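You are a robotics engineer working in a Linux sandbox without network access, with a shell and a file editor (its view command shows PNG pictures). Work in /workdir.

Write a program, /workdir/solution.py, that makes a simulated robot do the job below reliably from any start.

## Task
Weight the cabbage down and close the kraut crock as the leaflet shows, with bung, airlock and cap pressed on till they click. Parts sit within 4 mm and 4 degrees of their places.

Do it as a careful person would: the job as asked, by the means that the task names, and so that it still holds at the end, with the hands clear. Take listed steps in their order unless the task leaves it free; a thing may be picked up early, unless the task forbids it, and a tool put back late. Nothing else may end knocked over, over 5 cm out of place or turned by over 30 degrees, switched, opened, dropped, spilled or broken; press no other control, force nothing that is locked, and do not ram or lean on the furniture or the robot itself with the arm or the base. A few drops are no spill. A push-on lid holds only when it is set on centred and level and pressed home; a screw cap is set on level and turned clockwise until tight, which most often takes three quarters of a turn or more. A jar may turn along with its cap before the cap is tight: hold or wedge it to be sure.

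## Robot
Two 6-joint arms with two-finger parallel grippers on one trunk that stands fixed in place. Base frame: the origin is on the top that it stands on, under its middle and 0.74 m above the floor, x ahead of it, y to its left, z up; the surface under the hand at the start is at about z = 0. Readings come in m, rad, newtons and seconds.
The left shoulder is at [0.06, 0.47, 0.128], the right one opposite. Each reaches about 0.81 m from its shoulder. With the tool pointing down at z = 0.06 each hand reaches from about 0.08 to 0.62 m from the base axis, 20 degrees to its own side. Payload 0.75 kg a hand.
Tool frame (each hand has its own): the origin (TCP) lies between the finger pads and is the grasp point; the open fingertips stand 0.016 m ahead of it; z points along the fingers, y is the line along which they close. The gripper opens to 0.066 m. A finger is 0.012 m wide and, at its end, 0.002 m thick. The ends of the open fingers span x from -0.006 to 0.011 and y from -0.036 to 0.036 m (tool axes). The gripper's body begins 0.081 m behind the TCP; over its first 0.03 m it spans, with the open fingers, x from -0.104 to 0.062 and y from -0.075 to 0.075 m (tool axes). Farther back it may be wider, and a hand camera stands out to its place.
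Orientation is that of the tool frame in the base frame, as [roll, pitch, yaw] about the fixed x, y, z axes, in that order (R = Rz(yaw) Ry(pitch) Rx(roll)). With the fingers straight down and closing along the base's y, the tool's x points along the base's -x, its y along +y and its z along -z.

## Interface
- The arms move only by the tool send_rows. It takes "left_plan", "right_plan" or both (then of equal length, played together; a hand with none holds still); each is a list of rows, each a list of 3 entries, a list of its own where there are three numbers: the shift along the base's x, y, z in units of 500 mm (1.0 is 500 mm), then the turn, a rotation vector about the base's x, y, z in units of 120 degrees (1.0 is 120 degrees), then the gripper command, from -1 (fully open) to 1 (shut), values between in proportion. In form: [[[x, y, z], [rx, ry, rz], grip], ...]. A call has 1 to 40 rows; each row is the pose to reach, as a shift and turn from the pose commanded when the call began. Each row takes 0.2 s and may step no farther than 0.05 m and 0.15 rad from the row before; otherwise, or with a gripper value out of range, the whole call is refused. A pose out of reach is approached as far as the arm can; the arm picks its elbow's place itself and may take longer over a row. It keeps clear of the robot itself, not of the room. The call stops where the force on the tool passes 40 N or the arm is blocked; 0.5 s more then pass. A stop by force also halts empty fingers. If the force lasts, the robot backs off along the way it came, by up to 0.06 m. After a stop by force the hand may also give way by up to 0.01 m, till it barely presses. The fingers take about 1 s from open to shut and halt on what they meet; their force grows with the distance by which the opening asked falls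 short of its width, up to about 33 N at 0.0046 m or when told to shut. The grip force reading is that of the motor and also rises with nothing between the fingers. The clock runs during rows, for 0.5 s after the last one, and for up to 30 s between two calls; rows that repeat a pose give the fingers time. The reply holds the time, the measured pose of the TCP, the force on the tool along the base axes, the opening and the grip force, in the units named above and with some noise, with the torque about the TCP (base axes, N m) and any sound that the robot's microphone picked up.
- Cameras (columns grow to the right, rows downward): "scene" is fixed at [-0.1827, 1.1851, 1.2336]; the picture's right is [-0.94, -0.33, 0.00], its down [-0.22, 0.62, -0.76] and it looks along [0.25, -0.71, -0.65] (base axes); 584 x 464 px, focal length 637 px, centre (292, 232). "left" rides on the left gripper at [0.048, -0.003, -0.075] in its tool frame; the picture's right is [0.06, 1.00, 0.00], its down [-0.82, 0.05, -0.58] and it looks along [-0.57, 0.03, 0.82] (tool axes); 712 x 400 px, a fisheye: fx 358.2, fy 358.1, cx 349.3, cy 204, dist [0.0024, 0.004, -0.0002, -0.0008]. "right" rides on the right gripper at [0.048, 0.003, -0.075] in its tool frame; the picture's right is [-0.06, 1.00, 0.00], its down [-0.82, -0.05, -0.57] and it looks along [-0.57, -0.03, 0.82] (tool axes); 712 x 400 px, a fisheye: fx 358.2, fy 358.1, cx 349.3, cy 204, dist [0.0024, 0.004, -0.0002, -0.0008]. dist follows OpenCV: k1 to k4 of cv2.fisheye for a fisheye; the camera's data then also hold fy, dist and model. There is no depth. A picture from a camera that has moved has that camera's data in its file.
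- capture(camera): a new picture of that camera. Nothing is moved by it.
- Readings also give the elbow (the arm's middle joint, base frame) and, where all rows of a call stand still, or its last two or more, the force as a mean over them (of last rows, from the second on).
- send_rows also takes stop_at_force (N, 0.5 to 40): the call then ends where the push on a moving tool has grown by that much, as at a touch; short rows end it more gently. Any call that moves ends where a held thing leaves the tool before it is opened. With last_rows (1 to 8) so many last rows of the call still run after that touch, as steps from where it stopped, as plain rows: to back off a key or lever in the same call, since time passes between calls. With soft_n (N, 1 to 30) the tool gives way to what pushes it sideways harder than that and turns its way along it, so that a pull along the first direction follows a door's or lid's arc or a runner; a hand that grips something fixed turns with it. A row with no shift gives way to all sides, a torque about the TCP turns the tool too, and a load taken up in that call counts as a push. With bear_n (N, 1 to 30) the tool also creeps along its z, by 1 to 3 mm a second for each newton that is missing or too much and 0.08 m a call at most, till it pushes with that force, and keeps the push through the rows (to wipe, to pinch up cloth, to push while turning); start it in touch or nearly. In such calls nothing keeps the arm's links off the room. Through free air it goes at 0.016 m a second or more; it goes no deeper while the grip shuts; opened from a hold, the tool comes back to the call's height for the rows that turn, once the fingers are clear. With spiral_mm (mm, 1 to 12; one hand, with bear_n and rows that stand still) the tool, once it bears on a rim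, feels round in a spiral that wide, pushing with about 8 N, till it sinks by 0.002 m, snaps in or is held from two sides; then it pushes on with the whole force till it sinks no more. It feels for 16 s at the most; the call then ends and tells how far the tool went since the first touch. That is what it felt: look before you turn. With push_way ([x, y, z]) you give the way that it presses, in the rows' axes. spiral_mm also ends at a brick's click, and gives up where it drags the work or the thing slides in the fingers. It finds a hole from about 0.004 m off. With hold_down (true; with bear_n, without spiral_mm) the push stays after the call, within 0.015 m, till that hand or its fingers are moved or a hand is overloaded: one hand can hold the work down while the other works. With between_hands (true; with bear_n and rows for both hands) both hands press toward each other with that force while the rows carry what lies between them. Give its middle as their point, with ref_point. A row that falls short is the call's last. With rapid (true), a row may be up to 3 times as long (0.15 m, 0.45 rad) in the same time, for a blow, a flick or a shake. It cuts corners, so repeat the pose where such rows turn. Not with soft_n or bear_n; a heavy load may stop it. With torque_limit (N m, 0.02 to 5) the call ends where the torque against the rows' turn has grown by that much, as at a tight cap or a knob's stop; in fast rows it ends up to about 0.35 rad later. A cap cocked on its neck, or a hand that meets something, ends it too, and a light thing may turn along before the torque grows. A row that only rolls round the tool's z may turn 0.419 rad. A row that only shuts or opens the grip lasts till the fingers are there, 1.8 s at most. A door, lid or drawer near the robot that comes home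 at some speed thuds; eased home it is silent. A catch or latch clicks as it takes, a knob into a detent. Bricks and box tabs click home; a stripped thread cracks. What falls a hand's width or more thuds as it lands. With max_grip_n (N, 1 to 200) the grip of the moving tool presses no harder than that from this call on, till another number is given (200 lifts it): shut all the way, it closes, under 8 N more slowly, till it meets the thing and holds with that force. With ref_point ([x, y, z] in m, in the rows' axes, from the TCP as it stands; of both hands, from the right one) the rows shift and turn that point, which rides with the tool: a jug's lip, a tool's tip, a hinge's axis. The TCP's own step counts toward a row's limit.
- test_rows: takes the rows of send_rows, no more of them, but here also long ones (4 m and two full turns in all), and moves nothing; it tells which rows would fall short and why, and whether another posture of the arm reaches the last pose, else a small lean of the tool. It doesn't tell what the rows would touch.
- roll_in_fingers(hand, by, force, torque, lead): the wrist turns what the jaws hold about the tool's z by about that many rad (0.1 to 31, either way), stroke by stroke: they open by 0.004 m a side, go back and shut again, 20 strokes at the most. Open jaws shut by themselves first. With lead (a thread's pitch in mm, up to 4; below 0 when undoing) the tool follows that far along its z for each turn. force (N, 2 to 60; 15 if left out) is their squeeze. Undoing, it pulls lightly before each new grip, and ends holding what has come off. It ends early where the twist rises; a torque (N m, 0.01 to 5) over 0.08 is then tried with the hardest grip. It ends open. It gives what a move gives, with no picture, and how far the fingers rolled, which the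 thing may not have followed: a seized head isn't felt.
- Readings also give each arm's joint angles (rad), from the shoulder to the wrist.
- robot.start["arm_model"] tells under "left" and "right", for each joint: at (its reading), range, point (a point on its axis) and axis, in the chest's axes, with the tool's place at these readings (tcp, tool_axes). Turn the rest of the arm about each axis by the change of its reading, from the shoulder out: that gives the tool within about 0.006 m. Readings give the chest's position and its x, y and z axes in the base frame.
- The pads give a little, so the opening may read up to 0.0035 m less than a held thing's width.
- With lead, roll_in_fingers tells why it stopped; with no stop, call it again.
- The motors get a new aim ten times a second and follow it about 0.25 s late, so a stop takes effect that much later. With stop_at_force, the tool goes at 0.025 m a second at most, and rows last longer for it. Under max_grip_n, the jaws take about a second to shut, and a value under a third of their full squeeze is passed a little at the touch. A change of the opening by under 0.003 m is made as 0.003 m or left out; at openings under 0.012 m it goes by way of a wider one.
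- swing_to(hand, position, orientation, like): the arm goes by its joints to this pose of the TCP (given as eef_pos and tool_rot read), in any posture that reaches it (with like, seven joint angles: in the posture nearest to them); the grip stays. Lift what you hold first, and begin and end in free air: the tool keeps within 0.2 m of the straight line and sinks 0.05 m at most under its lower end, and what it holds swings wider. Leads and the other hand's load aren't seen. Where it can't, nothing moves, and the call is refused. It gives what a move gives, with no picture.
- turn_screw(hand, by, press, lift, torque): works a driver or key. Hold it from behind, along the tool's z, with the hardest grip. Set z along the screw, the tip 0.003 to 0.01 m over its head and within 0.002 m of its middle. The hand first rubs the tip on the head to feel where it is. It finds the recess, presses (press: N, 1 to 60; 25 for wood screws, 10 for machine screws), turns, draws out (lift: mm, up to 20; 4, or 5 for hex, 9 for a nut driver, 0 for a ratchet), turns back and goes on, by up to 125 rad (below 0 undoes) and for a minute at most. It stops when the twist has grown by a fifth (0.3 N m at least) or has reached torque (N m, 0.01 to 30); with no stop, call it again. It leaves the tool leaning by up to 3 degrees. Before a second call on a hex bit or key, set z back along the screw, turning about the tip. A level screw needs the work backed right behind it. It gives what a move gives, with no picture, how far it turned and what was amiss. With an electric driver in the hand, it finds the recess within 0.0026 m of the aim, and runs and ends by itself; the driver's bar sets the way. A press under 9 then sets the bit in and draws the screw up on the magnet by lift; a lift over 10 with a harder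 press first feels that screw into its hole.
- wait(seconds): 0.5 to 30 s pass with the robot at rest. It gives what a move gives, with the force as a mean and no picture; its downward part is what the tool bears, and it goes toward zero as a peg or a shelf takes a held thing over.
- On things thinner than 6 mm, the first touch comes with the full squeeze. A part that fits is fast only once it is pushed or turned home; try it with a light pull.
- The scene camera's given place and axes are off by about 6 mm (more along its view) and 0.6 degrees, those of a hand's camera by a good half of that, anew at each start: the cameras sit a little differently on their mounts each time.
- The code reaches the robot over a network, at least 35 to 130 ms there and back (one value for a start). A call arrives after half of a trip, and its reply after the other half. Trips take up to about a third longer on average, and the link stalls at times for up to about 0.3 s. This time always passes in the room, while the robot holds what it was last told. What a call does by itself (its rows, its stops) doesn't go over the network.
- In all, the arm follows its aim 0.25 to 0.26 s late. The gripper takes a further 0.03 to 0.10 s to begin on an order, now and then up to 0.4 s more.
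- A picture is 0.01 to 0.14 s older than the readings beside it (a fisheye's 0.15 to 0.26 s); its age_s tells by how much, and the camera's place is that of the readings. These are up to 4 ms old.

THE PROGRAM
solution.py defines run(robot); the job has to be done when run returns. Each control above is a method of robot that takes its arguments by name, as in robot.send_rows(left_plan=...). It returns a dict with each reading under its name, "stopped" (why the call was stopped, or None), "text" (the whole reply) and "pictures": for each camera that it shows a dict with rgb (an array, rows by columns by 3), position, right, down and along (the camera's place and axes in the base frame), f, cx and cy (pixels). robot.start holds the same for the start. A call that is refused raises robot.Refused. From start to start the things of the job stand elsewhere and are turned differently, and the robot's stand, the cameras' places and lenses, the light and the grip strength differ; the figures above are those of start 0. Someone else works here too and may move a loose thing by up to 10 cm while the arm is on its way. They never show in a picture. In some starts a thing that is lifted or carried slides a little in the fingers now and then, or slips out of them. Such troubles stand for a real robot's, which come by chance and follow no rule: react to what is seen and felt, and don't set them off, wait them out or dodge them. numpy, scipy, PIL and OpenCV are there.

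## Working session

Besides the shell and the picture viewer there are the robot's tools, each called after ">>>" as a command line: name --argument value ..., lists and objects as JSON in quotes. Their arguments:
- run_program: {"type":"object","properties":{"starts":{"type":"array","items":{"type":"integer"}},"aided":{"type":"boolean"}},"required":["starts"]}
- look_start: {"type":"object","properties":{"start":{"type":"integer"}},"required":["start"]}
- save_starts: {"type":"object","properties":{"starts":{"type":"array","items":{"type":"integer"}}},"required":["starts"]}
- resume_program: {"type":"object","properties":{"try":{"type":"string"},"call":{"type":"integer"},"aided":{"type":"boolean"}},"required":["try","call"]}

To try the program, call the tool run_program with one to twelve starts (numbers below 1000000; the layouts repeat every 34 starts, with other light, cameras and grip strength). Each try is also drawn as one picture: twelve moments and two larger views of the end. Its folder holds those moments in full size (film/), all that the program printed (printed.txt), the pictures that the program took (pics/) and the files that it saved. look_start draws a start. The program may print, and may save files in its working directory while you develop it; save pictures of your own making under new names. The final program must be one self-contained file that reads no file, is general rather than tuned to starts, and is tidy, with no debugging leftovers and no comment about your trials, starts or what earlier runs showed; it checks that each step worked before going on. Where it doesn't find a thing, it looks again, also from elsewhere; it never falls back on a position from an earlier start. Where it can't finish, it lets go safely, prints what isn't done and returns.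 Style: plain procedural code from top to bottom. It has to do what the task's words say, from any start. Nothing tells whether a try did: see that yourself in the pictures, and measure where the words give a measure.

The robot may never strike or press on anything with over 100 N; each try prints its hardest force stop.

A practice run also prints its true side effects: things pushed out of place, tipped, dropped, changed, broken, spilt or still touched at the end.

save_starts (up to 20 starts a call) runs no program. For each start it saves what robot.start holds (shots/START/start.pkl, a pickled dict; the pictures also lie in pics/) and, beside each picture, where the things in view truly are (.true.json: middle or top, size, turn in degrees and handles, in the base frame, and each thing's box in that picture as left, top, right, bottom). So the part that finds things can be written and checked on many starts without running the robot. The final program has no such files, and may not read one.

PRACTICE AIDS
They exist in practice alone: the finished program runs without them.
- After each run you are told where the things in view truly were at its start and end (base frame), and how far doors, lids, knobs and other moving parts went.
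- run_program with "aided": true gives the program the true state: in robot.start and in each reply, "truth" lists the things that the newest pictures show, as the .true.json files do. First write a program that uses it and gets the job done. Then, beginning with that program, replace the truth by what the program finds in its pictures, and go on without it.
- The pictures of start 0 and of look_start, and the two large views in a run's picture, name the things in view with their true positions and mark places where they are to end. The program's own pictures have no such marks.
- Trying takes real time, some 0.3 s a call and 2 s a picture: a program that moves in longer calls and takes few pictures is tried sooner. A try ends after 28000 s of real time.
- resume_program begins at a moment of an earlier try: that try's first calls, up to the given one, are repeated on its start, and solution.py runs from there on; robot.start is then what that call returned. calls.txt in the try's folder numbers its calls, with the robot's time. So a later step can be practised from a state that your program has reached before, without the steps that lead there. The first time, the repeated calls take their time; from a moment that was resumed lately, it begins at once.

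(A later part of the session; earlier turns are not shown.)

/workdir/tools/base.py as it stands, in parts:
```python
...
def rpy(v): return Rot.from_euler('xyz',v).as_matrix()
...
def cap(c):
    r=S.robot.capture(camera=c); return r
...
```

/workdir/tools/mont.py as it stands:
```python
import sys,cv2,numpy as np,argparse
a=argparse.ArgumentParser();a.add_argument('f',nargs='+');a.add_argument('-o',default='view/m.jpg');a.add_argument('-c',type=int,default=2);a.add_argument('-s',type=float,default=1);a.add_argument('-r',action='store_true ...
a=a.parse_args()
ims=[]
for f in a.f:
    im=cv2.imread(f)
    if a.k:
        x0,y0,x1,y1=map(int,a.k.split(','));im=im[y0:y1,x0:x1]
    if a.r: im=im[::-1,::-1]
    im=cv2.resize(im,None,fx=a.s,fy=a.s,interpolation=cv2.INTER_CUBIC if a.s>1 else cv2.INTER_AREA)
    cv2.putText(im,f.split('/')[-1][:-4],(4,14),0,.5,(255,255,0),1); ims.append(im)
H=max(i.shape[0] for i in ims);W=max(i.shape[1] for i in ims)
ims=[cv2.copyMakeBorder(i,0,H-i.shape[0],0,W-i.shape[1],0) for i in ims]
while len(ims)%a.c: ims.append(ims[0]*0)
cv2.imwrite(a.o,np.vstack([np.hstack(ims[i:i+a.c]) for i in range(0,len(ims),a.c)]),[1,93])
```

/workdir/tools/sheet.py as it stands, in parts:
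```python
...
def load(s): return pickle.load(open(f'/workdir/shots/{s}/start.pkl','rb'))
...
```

View /workdir/view/a.jpg

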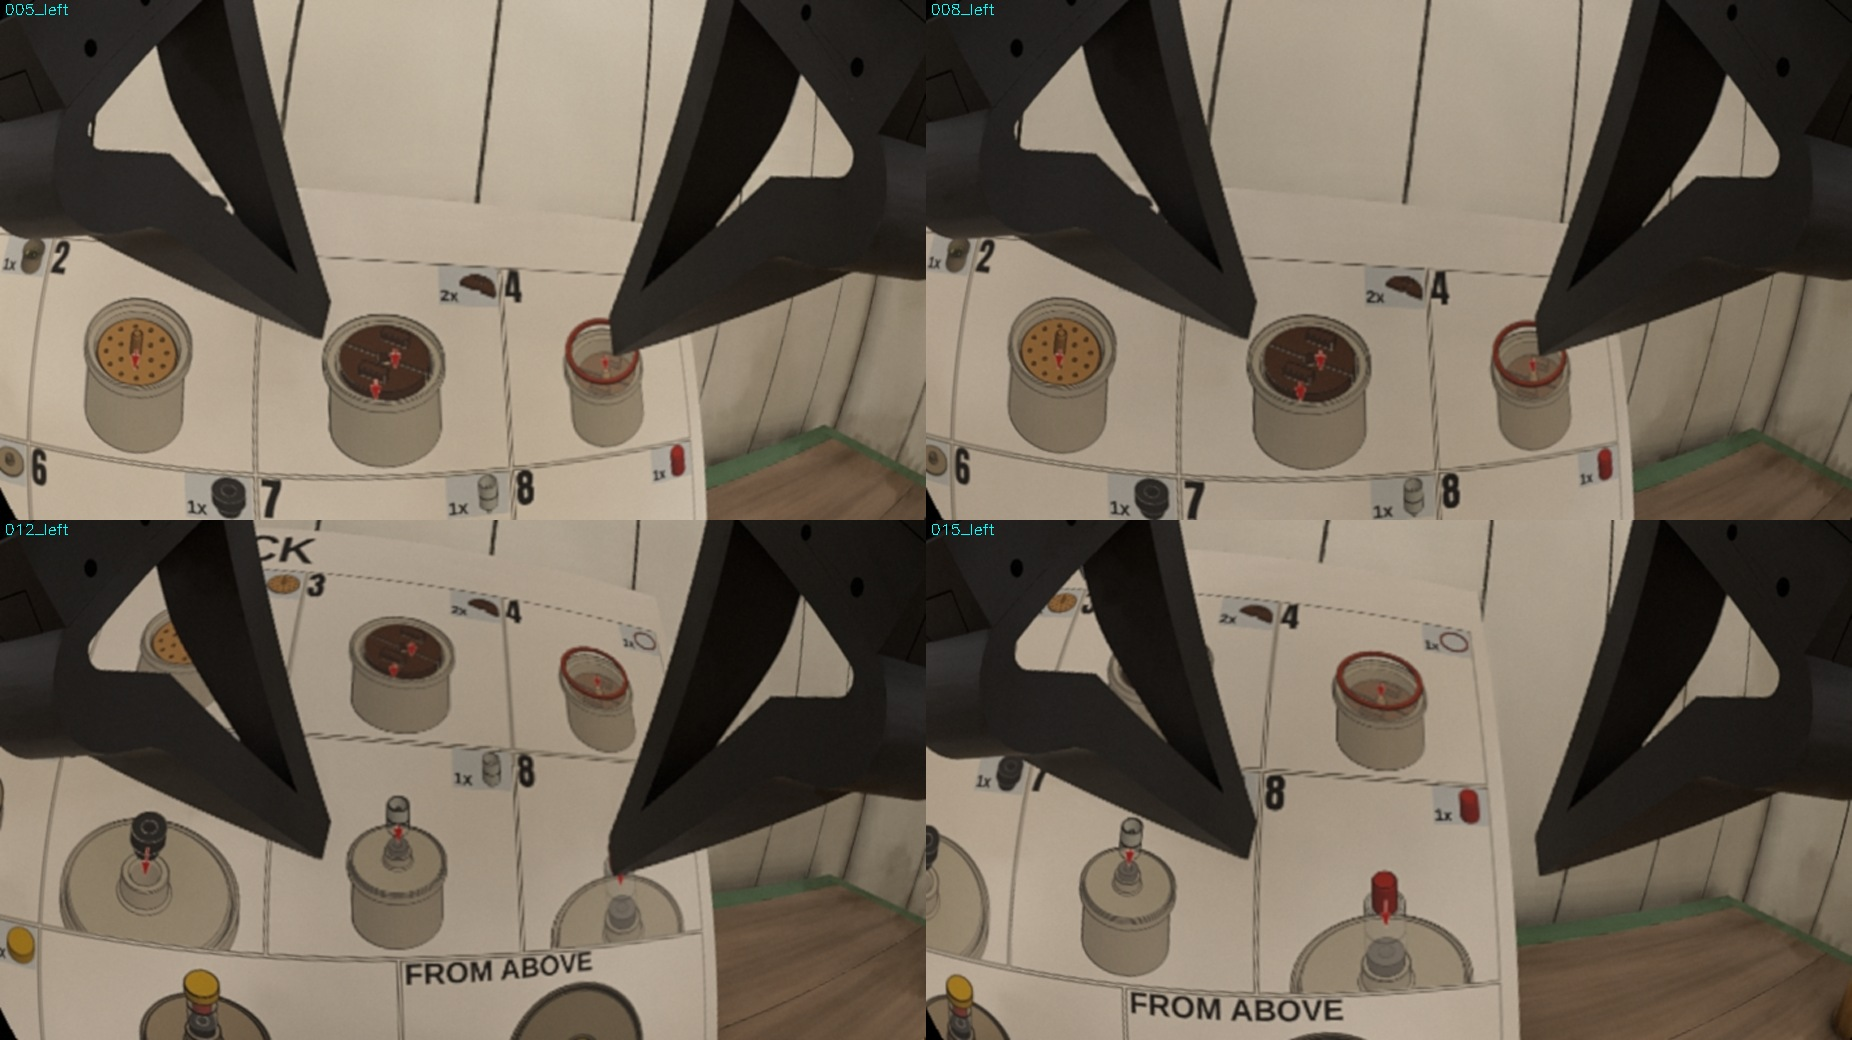

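View /workdir/view/b.jpg

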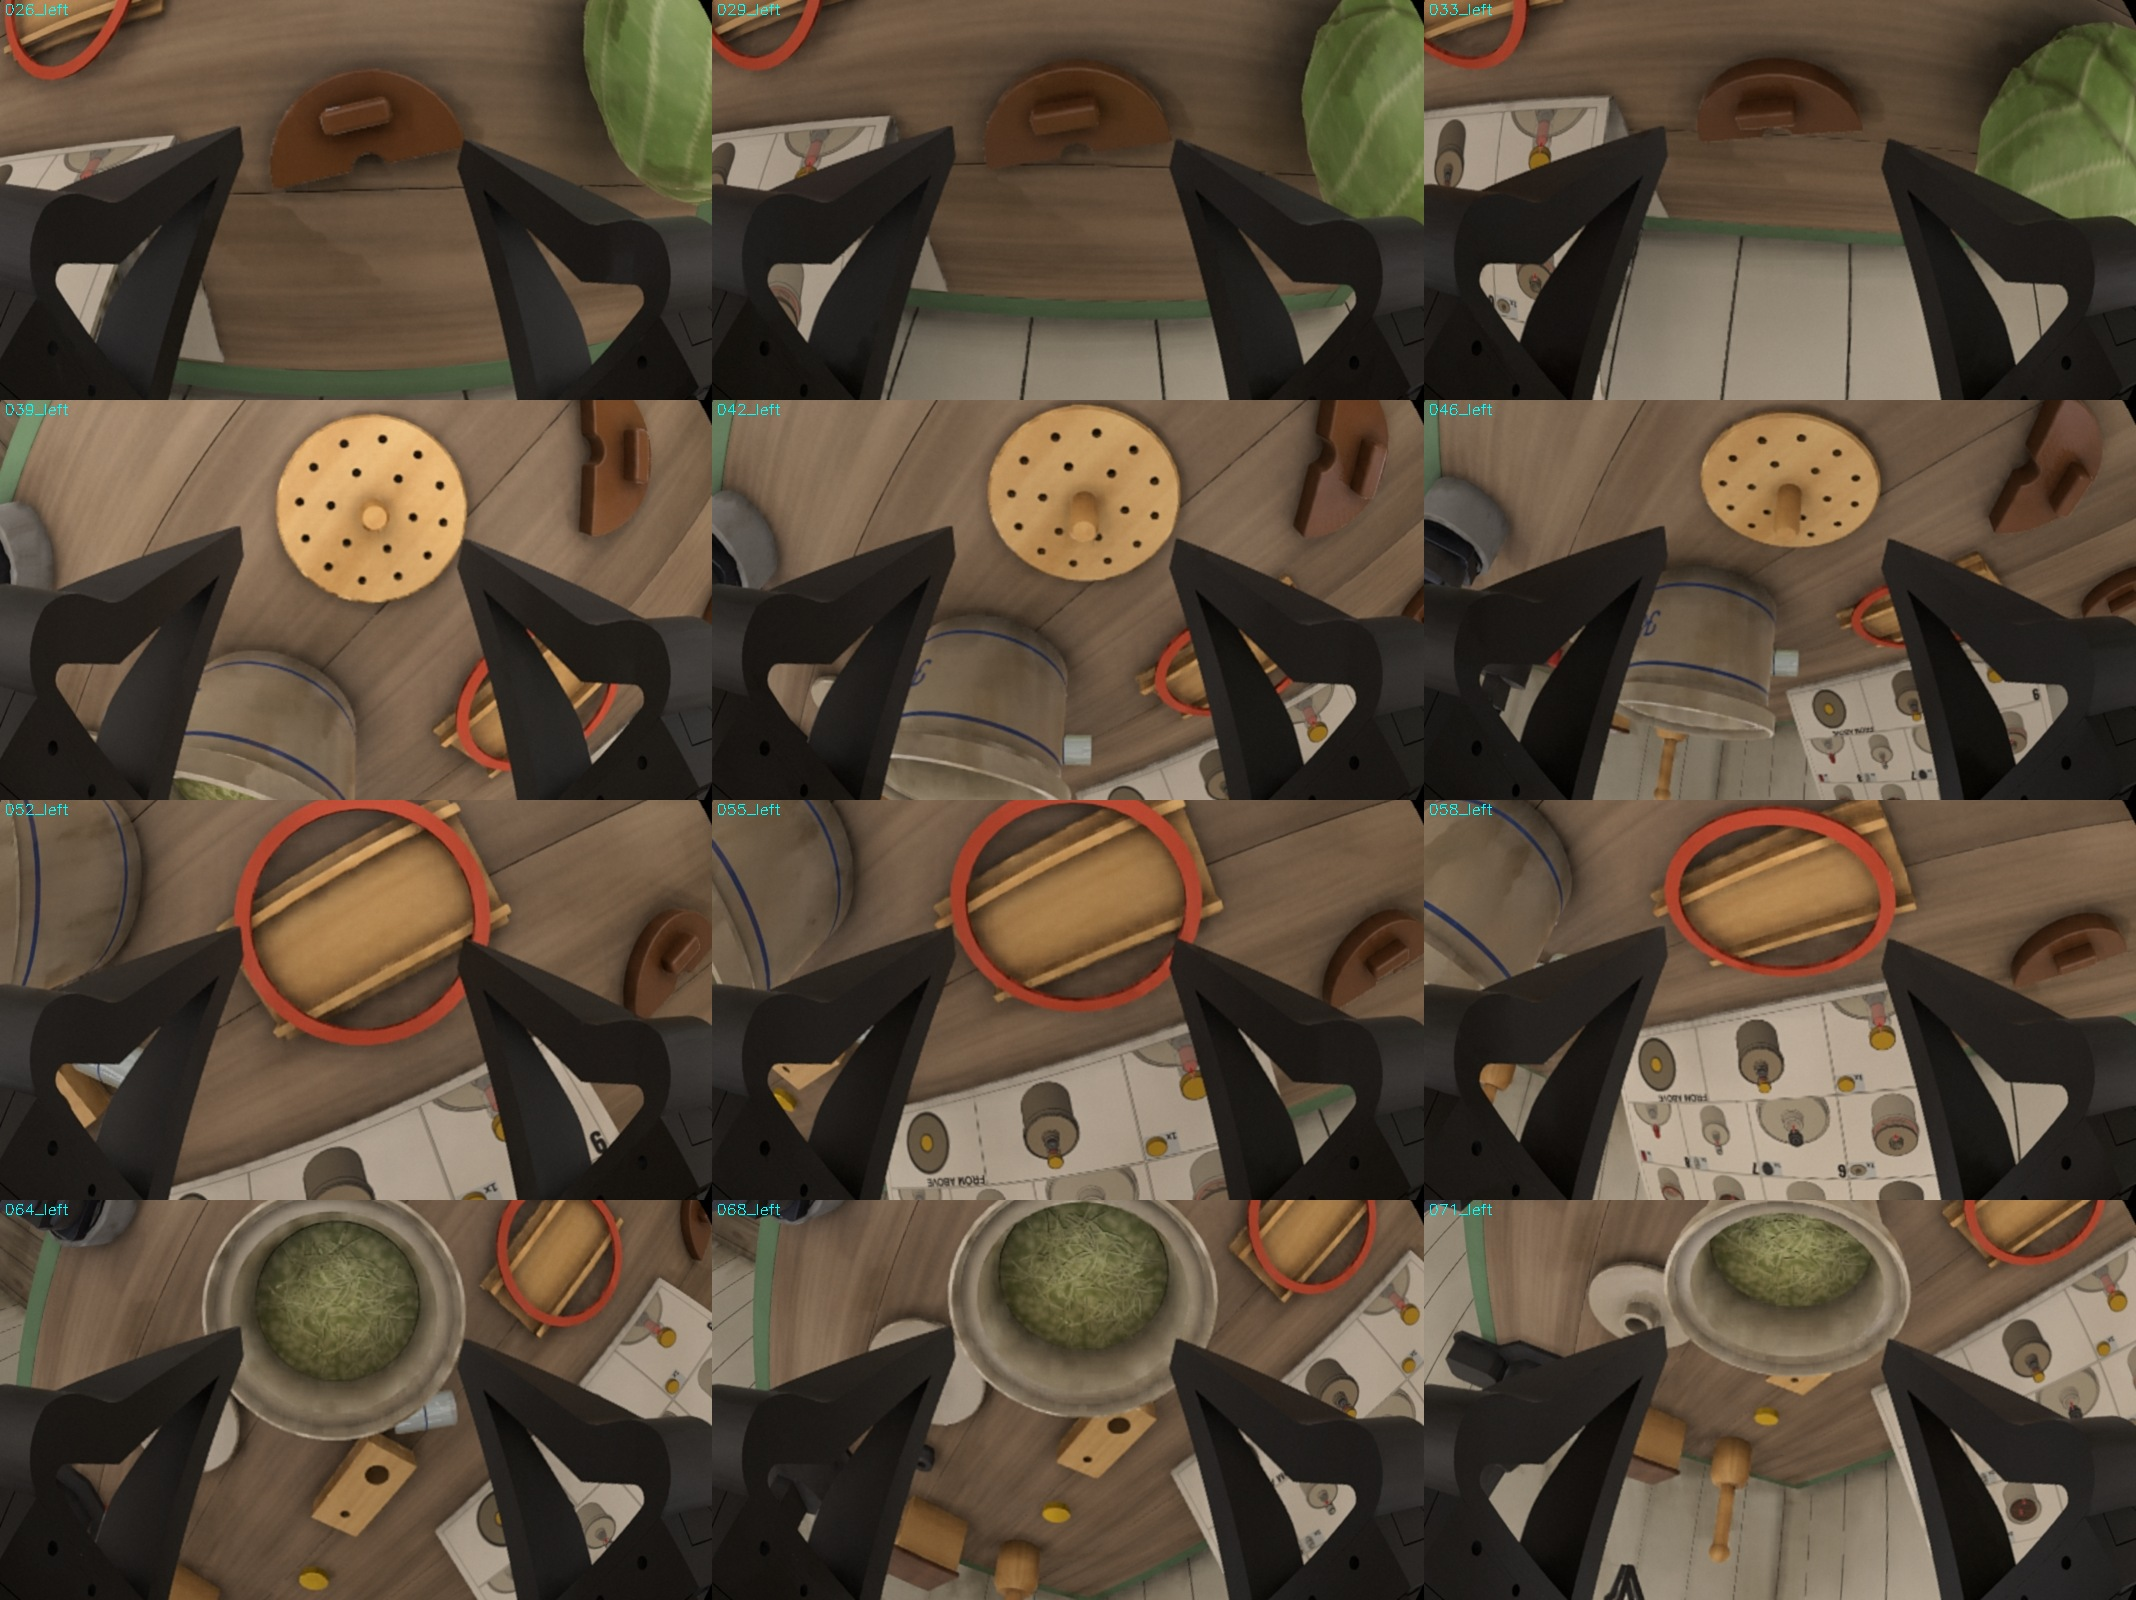

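View /workdir/view/c.jpg

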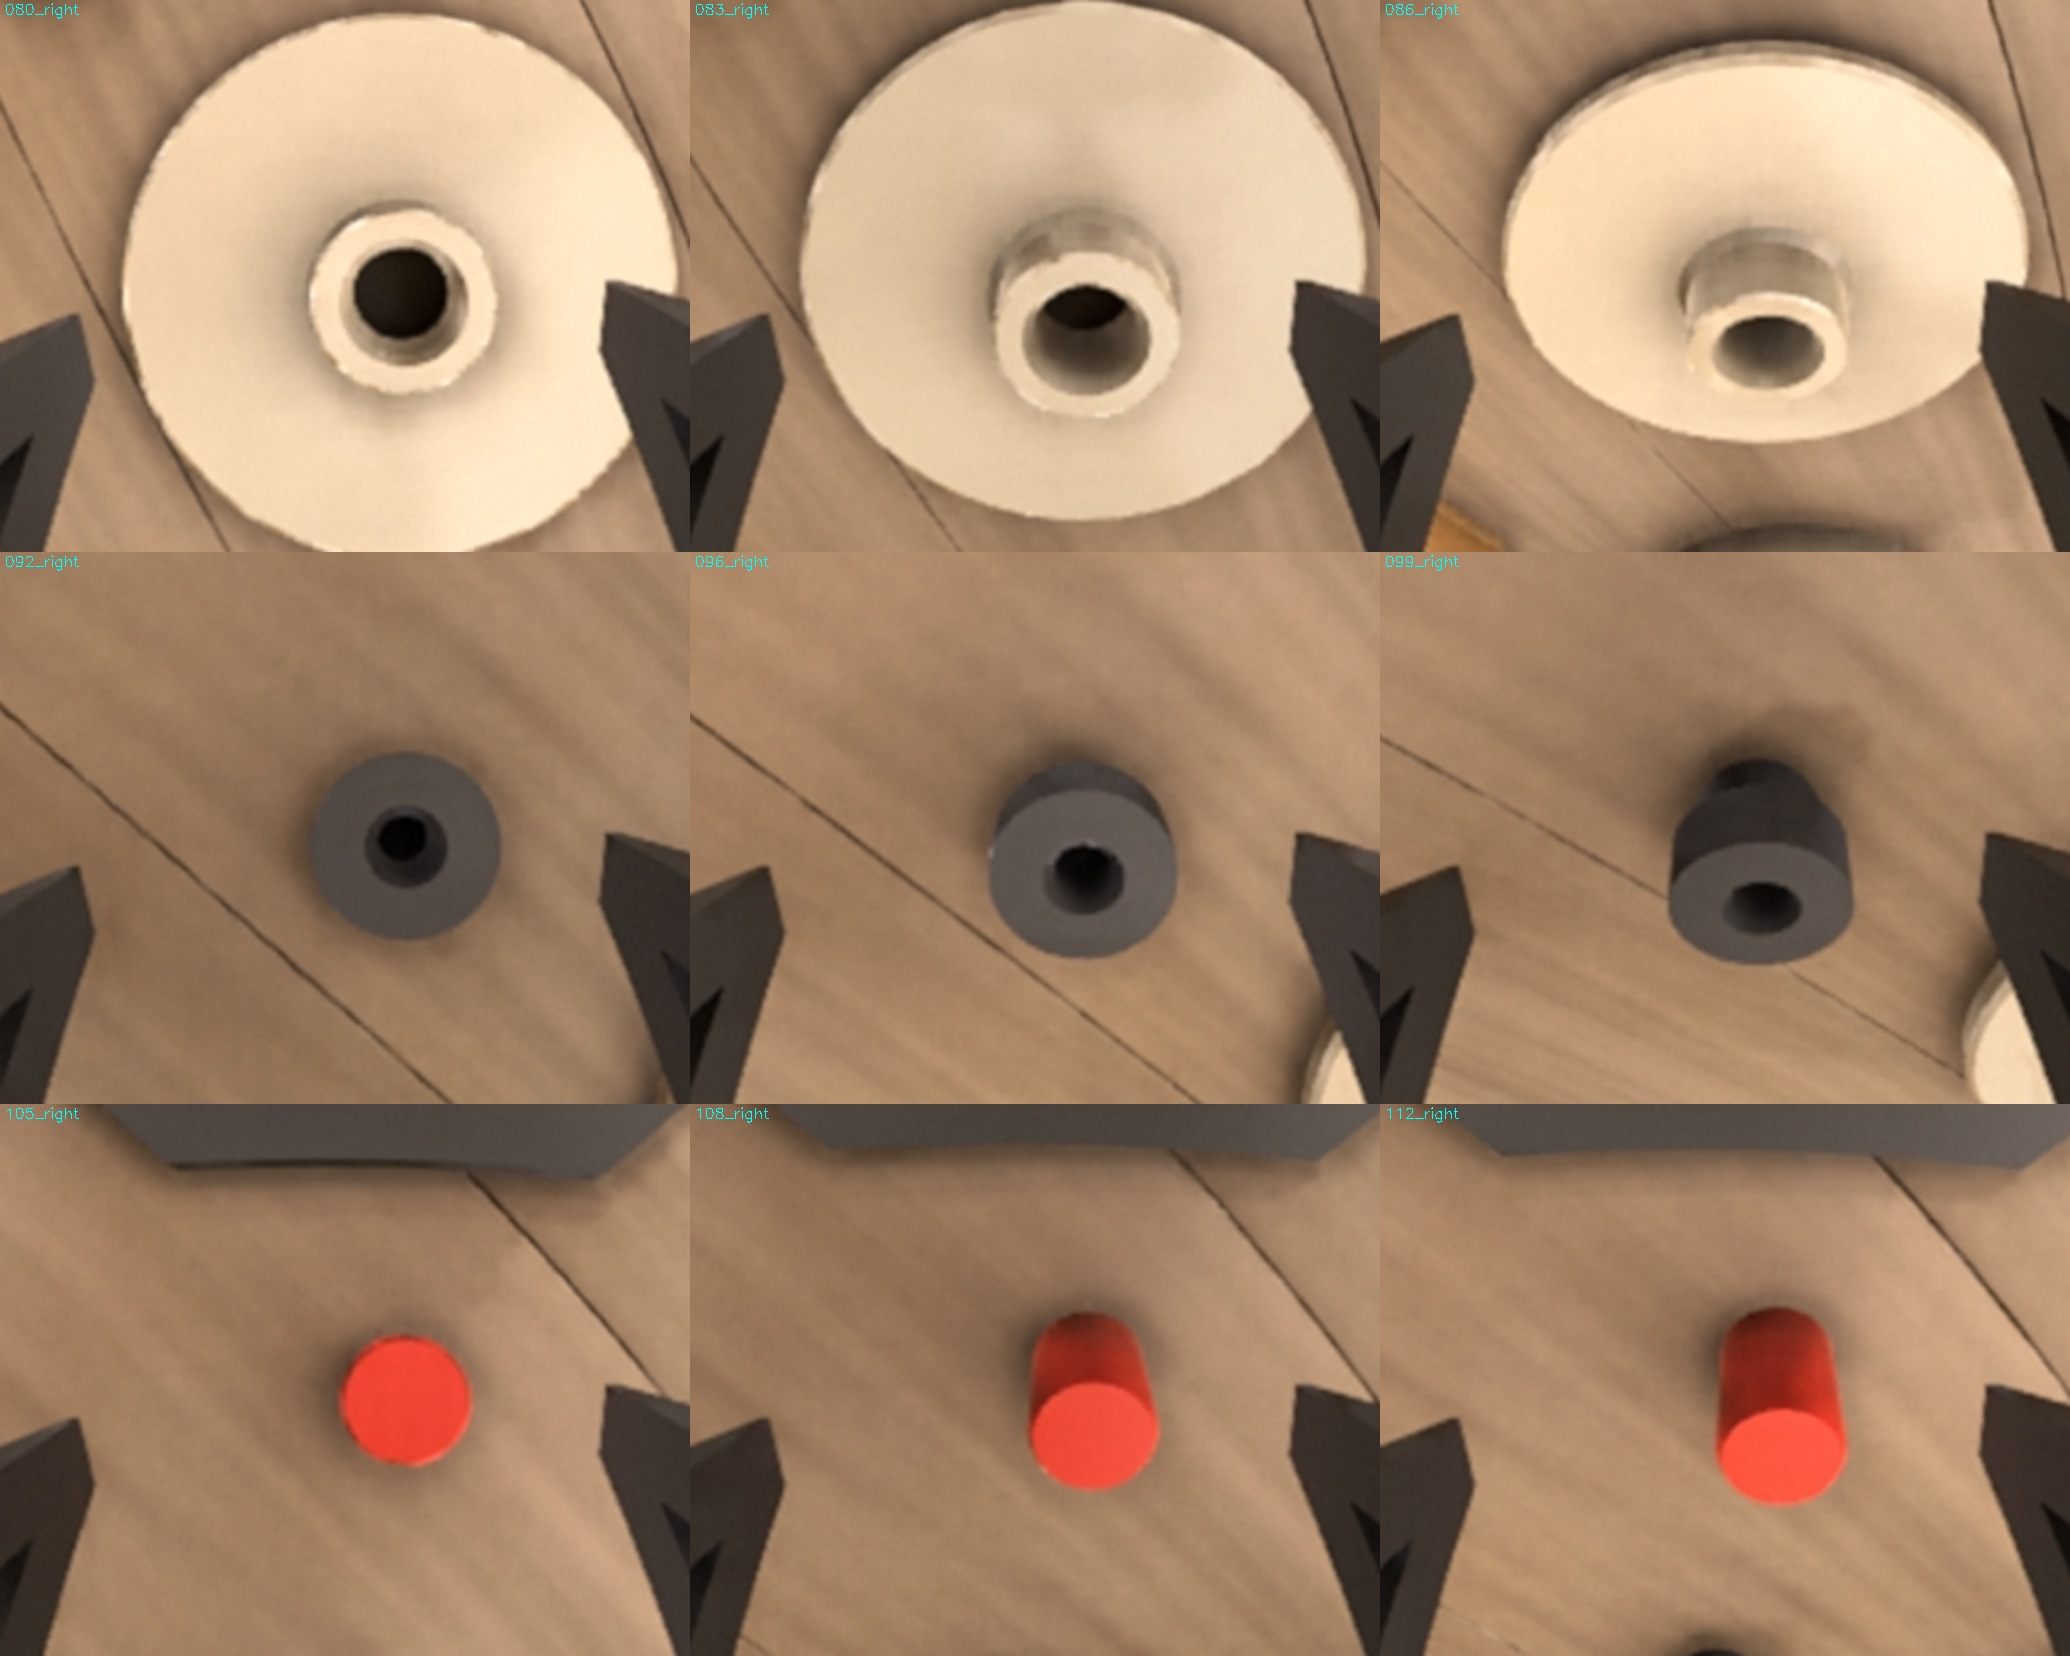

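View /workdir/view/d.jpg

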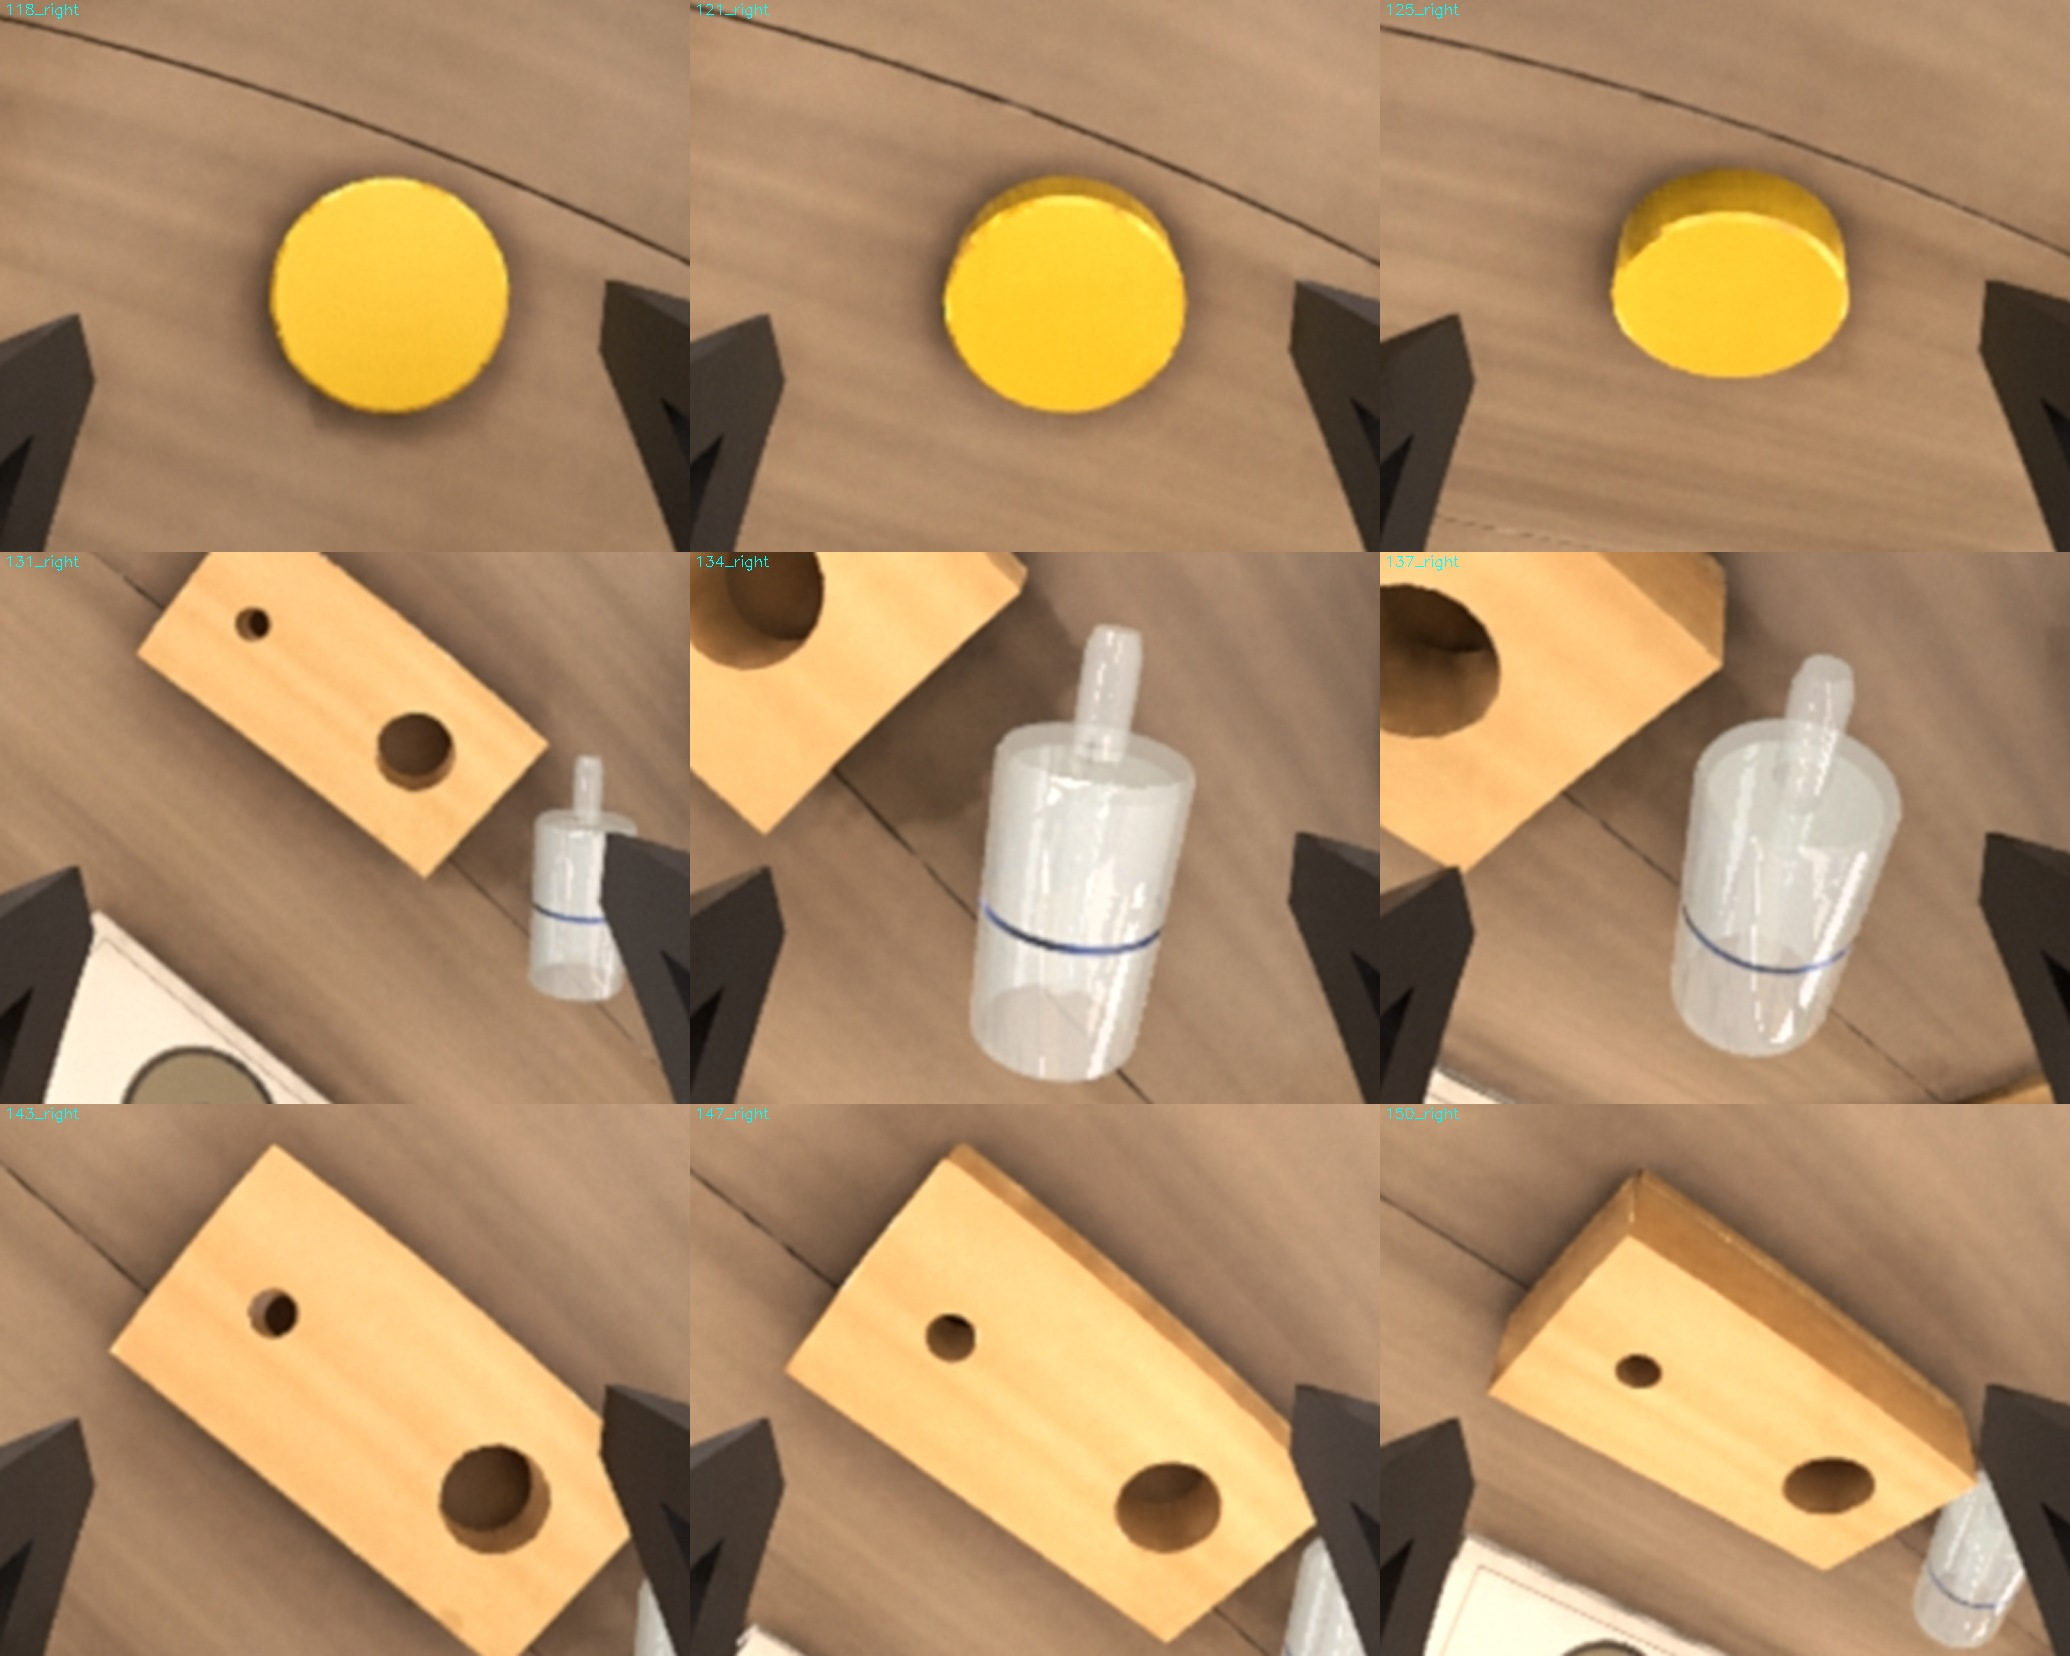

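```bash
cd /workdir
cat > tools/vis.py <<'E'
import numpy as np, cv2
from scipy.spatial.transform import Rotation as Rot
from scipy.ndimage import map_coordinates
def rv(v): return Rot.from_rotvec(v).as_matrix()
def logR(R): return Rot.from_matrix(R).as_rotvec()
def mkT(R=np.eye(3),p=(0,0,0)):
    T=np.eye(4);T[:3,:3]=R;T[:3,3]=p;return T
def inv(T): return mkT(T[:3,:3].T,-T[:3,:3].T@T[:3,3])
def app(T,P): return P@T[:3,:3].T+T[:3,3]
def camT(p):
    R=np.array([p['right'],p['down'],p['along']]).T;u,_,v=np.linalg.svd(R);return mkT(u@v,p['position'])
def proj(p,X):
    if 'dist' not in p: return X[...,:2]/X[...,2:]*p['f']+[p['cx'],p['cy']]
    r=np.hypot(X[...,0],X[...,1])+1e-12;t=np.arctan2(r,X[...,2]);k=p['dist'];t2=t*t
    s=t*(1+t2*(k[0]+t2*(k[1]+t2*(k[2]+t2*k[3]))))/r
    return np.stack([X[...,0]*s*p['f']+p['cx'],X[...,1]*s*p['fy']+p['cy']],-1)
def unproj(p,uv):
    uv=np.asarray(uv,float)
    if 'dist' not in p:
        d=np.concatenate([(uv-[p['cx'],p['cy']])/p['f'],np.ones(uv.shape[:-1]+(1,))],-1);return d/np.linalg.norm(d,axis=-1,keepdims=True)
    a=(uv-[p['cx'],p['cy']])/[p['f'],p['fy']];d=np.linalg.norm(a,axis=-1)+1e-12;t=d.copy();k=p['dist']
    for _ in range(5):
        t2=t*t;t=d/(1+t2*(k[0]+t2*(k[1]+t2*(k[2]+t2*k[3]))))
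    return np.concatenate([a*(np.sin(t)/d)[...,None],np.cos(t)[...,None]],-1)
E
python3 - <<'E'
import pickle,sys,numpy as np,cv2
sys.path.insert(0,'/workdir/tools')
from vis import *
from base import rpy
L=pickle.load(open('/workdir/runs/005_start6/log.pkl','rb'))
for l in L[5::3]:
    h=l['h'];T=mkT(rpy(l['r'][h+'_tool_rot']),l['r'][h+'_eef_pos']);C=inv(T)@camT(l['pic'])
    print(l['tag'],np.round(C[:3,3]*1000,1),np.round(np.degrees(logR(C[:3,:3])),2),l['pic']['age_s'],[t['name'] for t in l['truth']][:3])
print({k:v for k,v in L[5]['pic'].items() if k!='rgb'}); print(L[5]['truth'][0])
for s in range(6):
    d=pickle.load(open(f'/workdir/shots/{s}/start.pkl','rb'))
    for h in('left','right'):
        p=d['pictures'][h];T=mkT(rpy(d[h+'_tool_rot']),d[h+'_eef_pos']);C=inv(T)@camT(p)
        print(s,h,np.round(C[:3,3]*1000,1),np.round(np.degrees(logR(C[:3,:3])),2),p['f'],p['fy'],p['cx'],p['cy'],p['dist'],p['rgb'].shape)
E
```

```text
half weight [ 48.5  -3.2 -74.8] [-28.09 -26.51  83.67] 0.166 ['kraut crock', 'wooden follower', 'half weight']
wooden follower [ 48.3  -3.6 -73.9] [-28.05 -26.43  83.72] 0.185 ['kraut crock', 'wooden follower', 'half weight']
rubber gasket [ 48.2  -3.6 -74.9] [-28.06 -26.45  83.73] 0.17 ['kraut crock', 'wooden follower', 'half weight']
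kraut crock [ 47.9  -3.6 -74.9] [-28.1  -26.56  83.65] 0.168 ['kraut crock', 'wooden follower', 'half weight']
crock lid [ 47.9   3.2 -73.4] [-26.94 -28.52  90.26] 0.202 ['kraut crock', 'wooden follower', 'half weight']
rubber bung [ 47.8   3.4 -73.4] [-26.84 -28.5   90.23] 0.208 ['kraut crock', 'wooden follower', 'half weight']
red float [ 47.6   3.2 -73.6] [-26.82 -28.47  90.32] 0.221 ['kraut crock', 'wooden follower', 'half weight']
airlock cap [ 48.1   3.2 -73.5] [-26.81 -28.59  90.23] 0.213 ['kraut crock', 'wooden follower', 'half weight']
airlock [ 48.6   3.1 -76.3] [-27.48 -29.08  90.15] 0.216 ['kraut crock', 'wooden follower', 'half weight']
drying block [ 47.9   3.5 -73.7] [-26.85 -28.56  90.28] 0.202 ['kraut crock', 'wooden follower', 'half weight']
{'position': array([0.5245, 0.4049, 0.2128]), 'right': array([0.0794, 0.9966, 0.0177]), 'down': array([ 0.9489, -0.0811,  0.3049]), 'along': array([ 0.3054, -0.0074, -0.9522]), 'f': 358.2, 'cx': 349.3, 'cy': 204.0, 'fy': 358.1, 'dist': array([ 0.0024,  0.004 , -0.0002, -0.0008]), 'model': 'fisheye', 'age_s': 0.166}
{'name': 'kraut crock', 'centre': [0.277, 0.041, 0.066], 'size': [0.156, 0.156, 0.132], 'yaw': -87.0, 'tilt': 0, 'foot_top_z': [0.0, 0.132]}
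0 left [ 48.6  -3.3 -74.9] [-28.06 -26.4   83.66] 358.2 358.1 349.3 204.0 [ 0.0024  0.004  -0.0002 -0.0008] (400, 712, 3)
0 right [ 48.3   3.2 -73.5] [-26.81 -28.5   90.28] 358.2 358.1 349.3 204.0 [ 0.0024  0.004  -0.0002 -0.0008] (400, 712, 3)
1 left [ 47.6  -2.  -75.2] [-28.1  -26.44  83.75] 358.2 358.1 349.3 204.0 [ 0.0024  0.004  -0.0002 -0.0008] (400, 712, 3)
1 right [ 47.7   2.9 -73.3] [-26.86 -28.54  90.23] 358.2 358.1 349.3 204.0 [ 0.0024  0.004  -0.0002 -0.0008] (400, 712, 3)
2 left [ 47.9  -2.1 -75. ] [-28.12 -26.52  83.68] 358.2 358.1 349.3 204.0 [ 0.0024  0.004  -0.0002 -0.0008] (400, 712, 3)
2 right [ 47.7   3.2 -73.9] [-26.81 -28.58  90.25] 358.2 358.1 349.3 204.0 [ 0.0024  0.004  -0.0002 -0.0008] (400, 712, 3)
3 left [ 48.7  -2.5 -75.2] [-27.98 -26.4   83.73] 358.2 358.1 349.3 204.0 [ 0.0024  0.004  -0.0002 -0.0008] (400, 712, 3)
3 right [ 47.8   3.7 -73.3] [-26.72 -28.47  90.27] 358.2 358.1 349.3 204.0 [ 0.0024  0.004  -0.0002 -0.0008] (400, 712, 3)
4 left [ 47.8  -1.7 -75.2] [-27.96 -26.5   83.68] 358.2 358.1 349.3 204.0 [ 0.0024  0.004  -0.0002 -0.0008] (400, 712, 3)
4 right [ 47.2   3.1 -73.5] [-26.79 -28.55  90.36] 358.2 358.1 349.3 204.0 [ 0.0024  0.004  -0.0002 -0.0008] (400, 712, 3)
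5 left [ 48.1  -3.8 -75. ] [-28.07 -26.42  83.62] 358.2 358.1 349.3 204.0 [ 0.0024  0.004  -0.0002 -0.0008] (400, 712, 3)
5 right [ 48.7   2.8 -73.4] [-26.89 -28.51  90.17] 358.2 358.1 349.3 204.0 [ 0.0024  0.004  -0.0002 -0.0008] (400, 712, 3)
```

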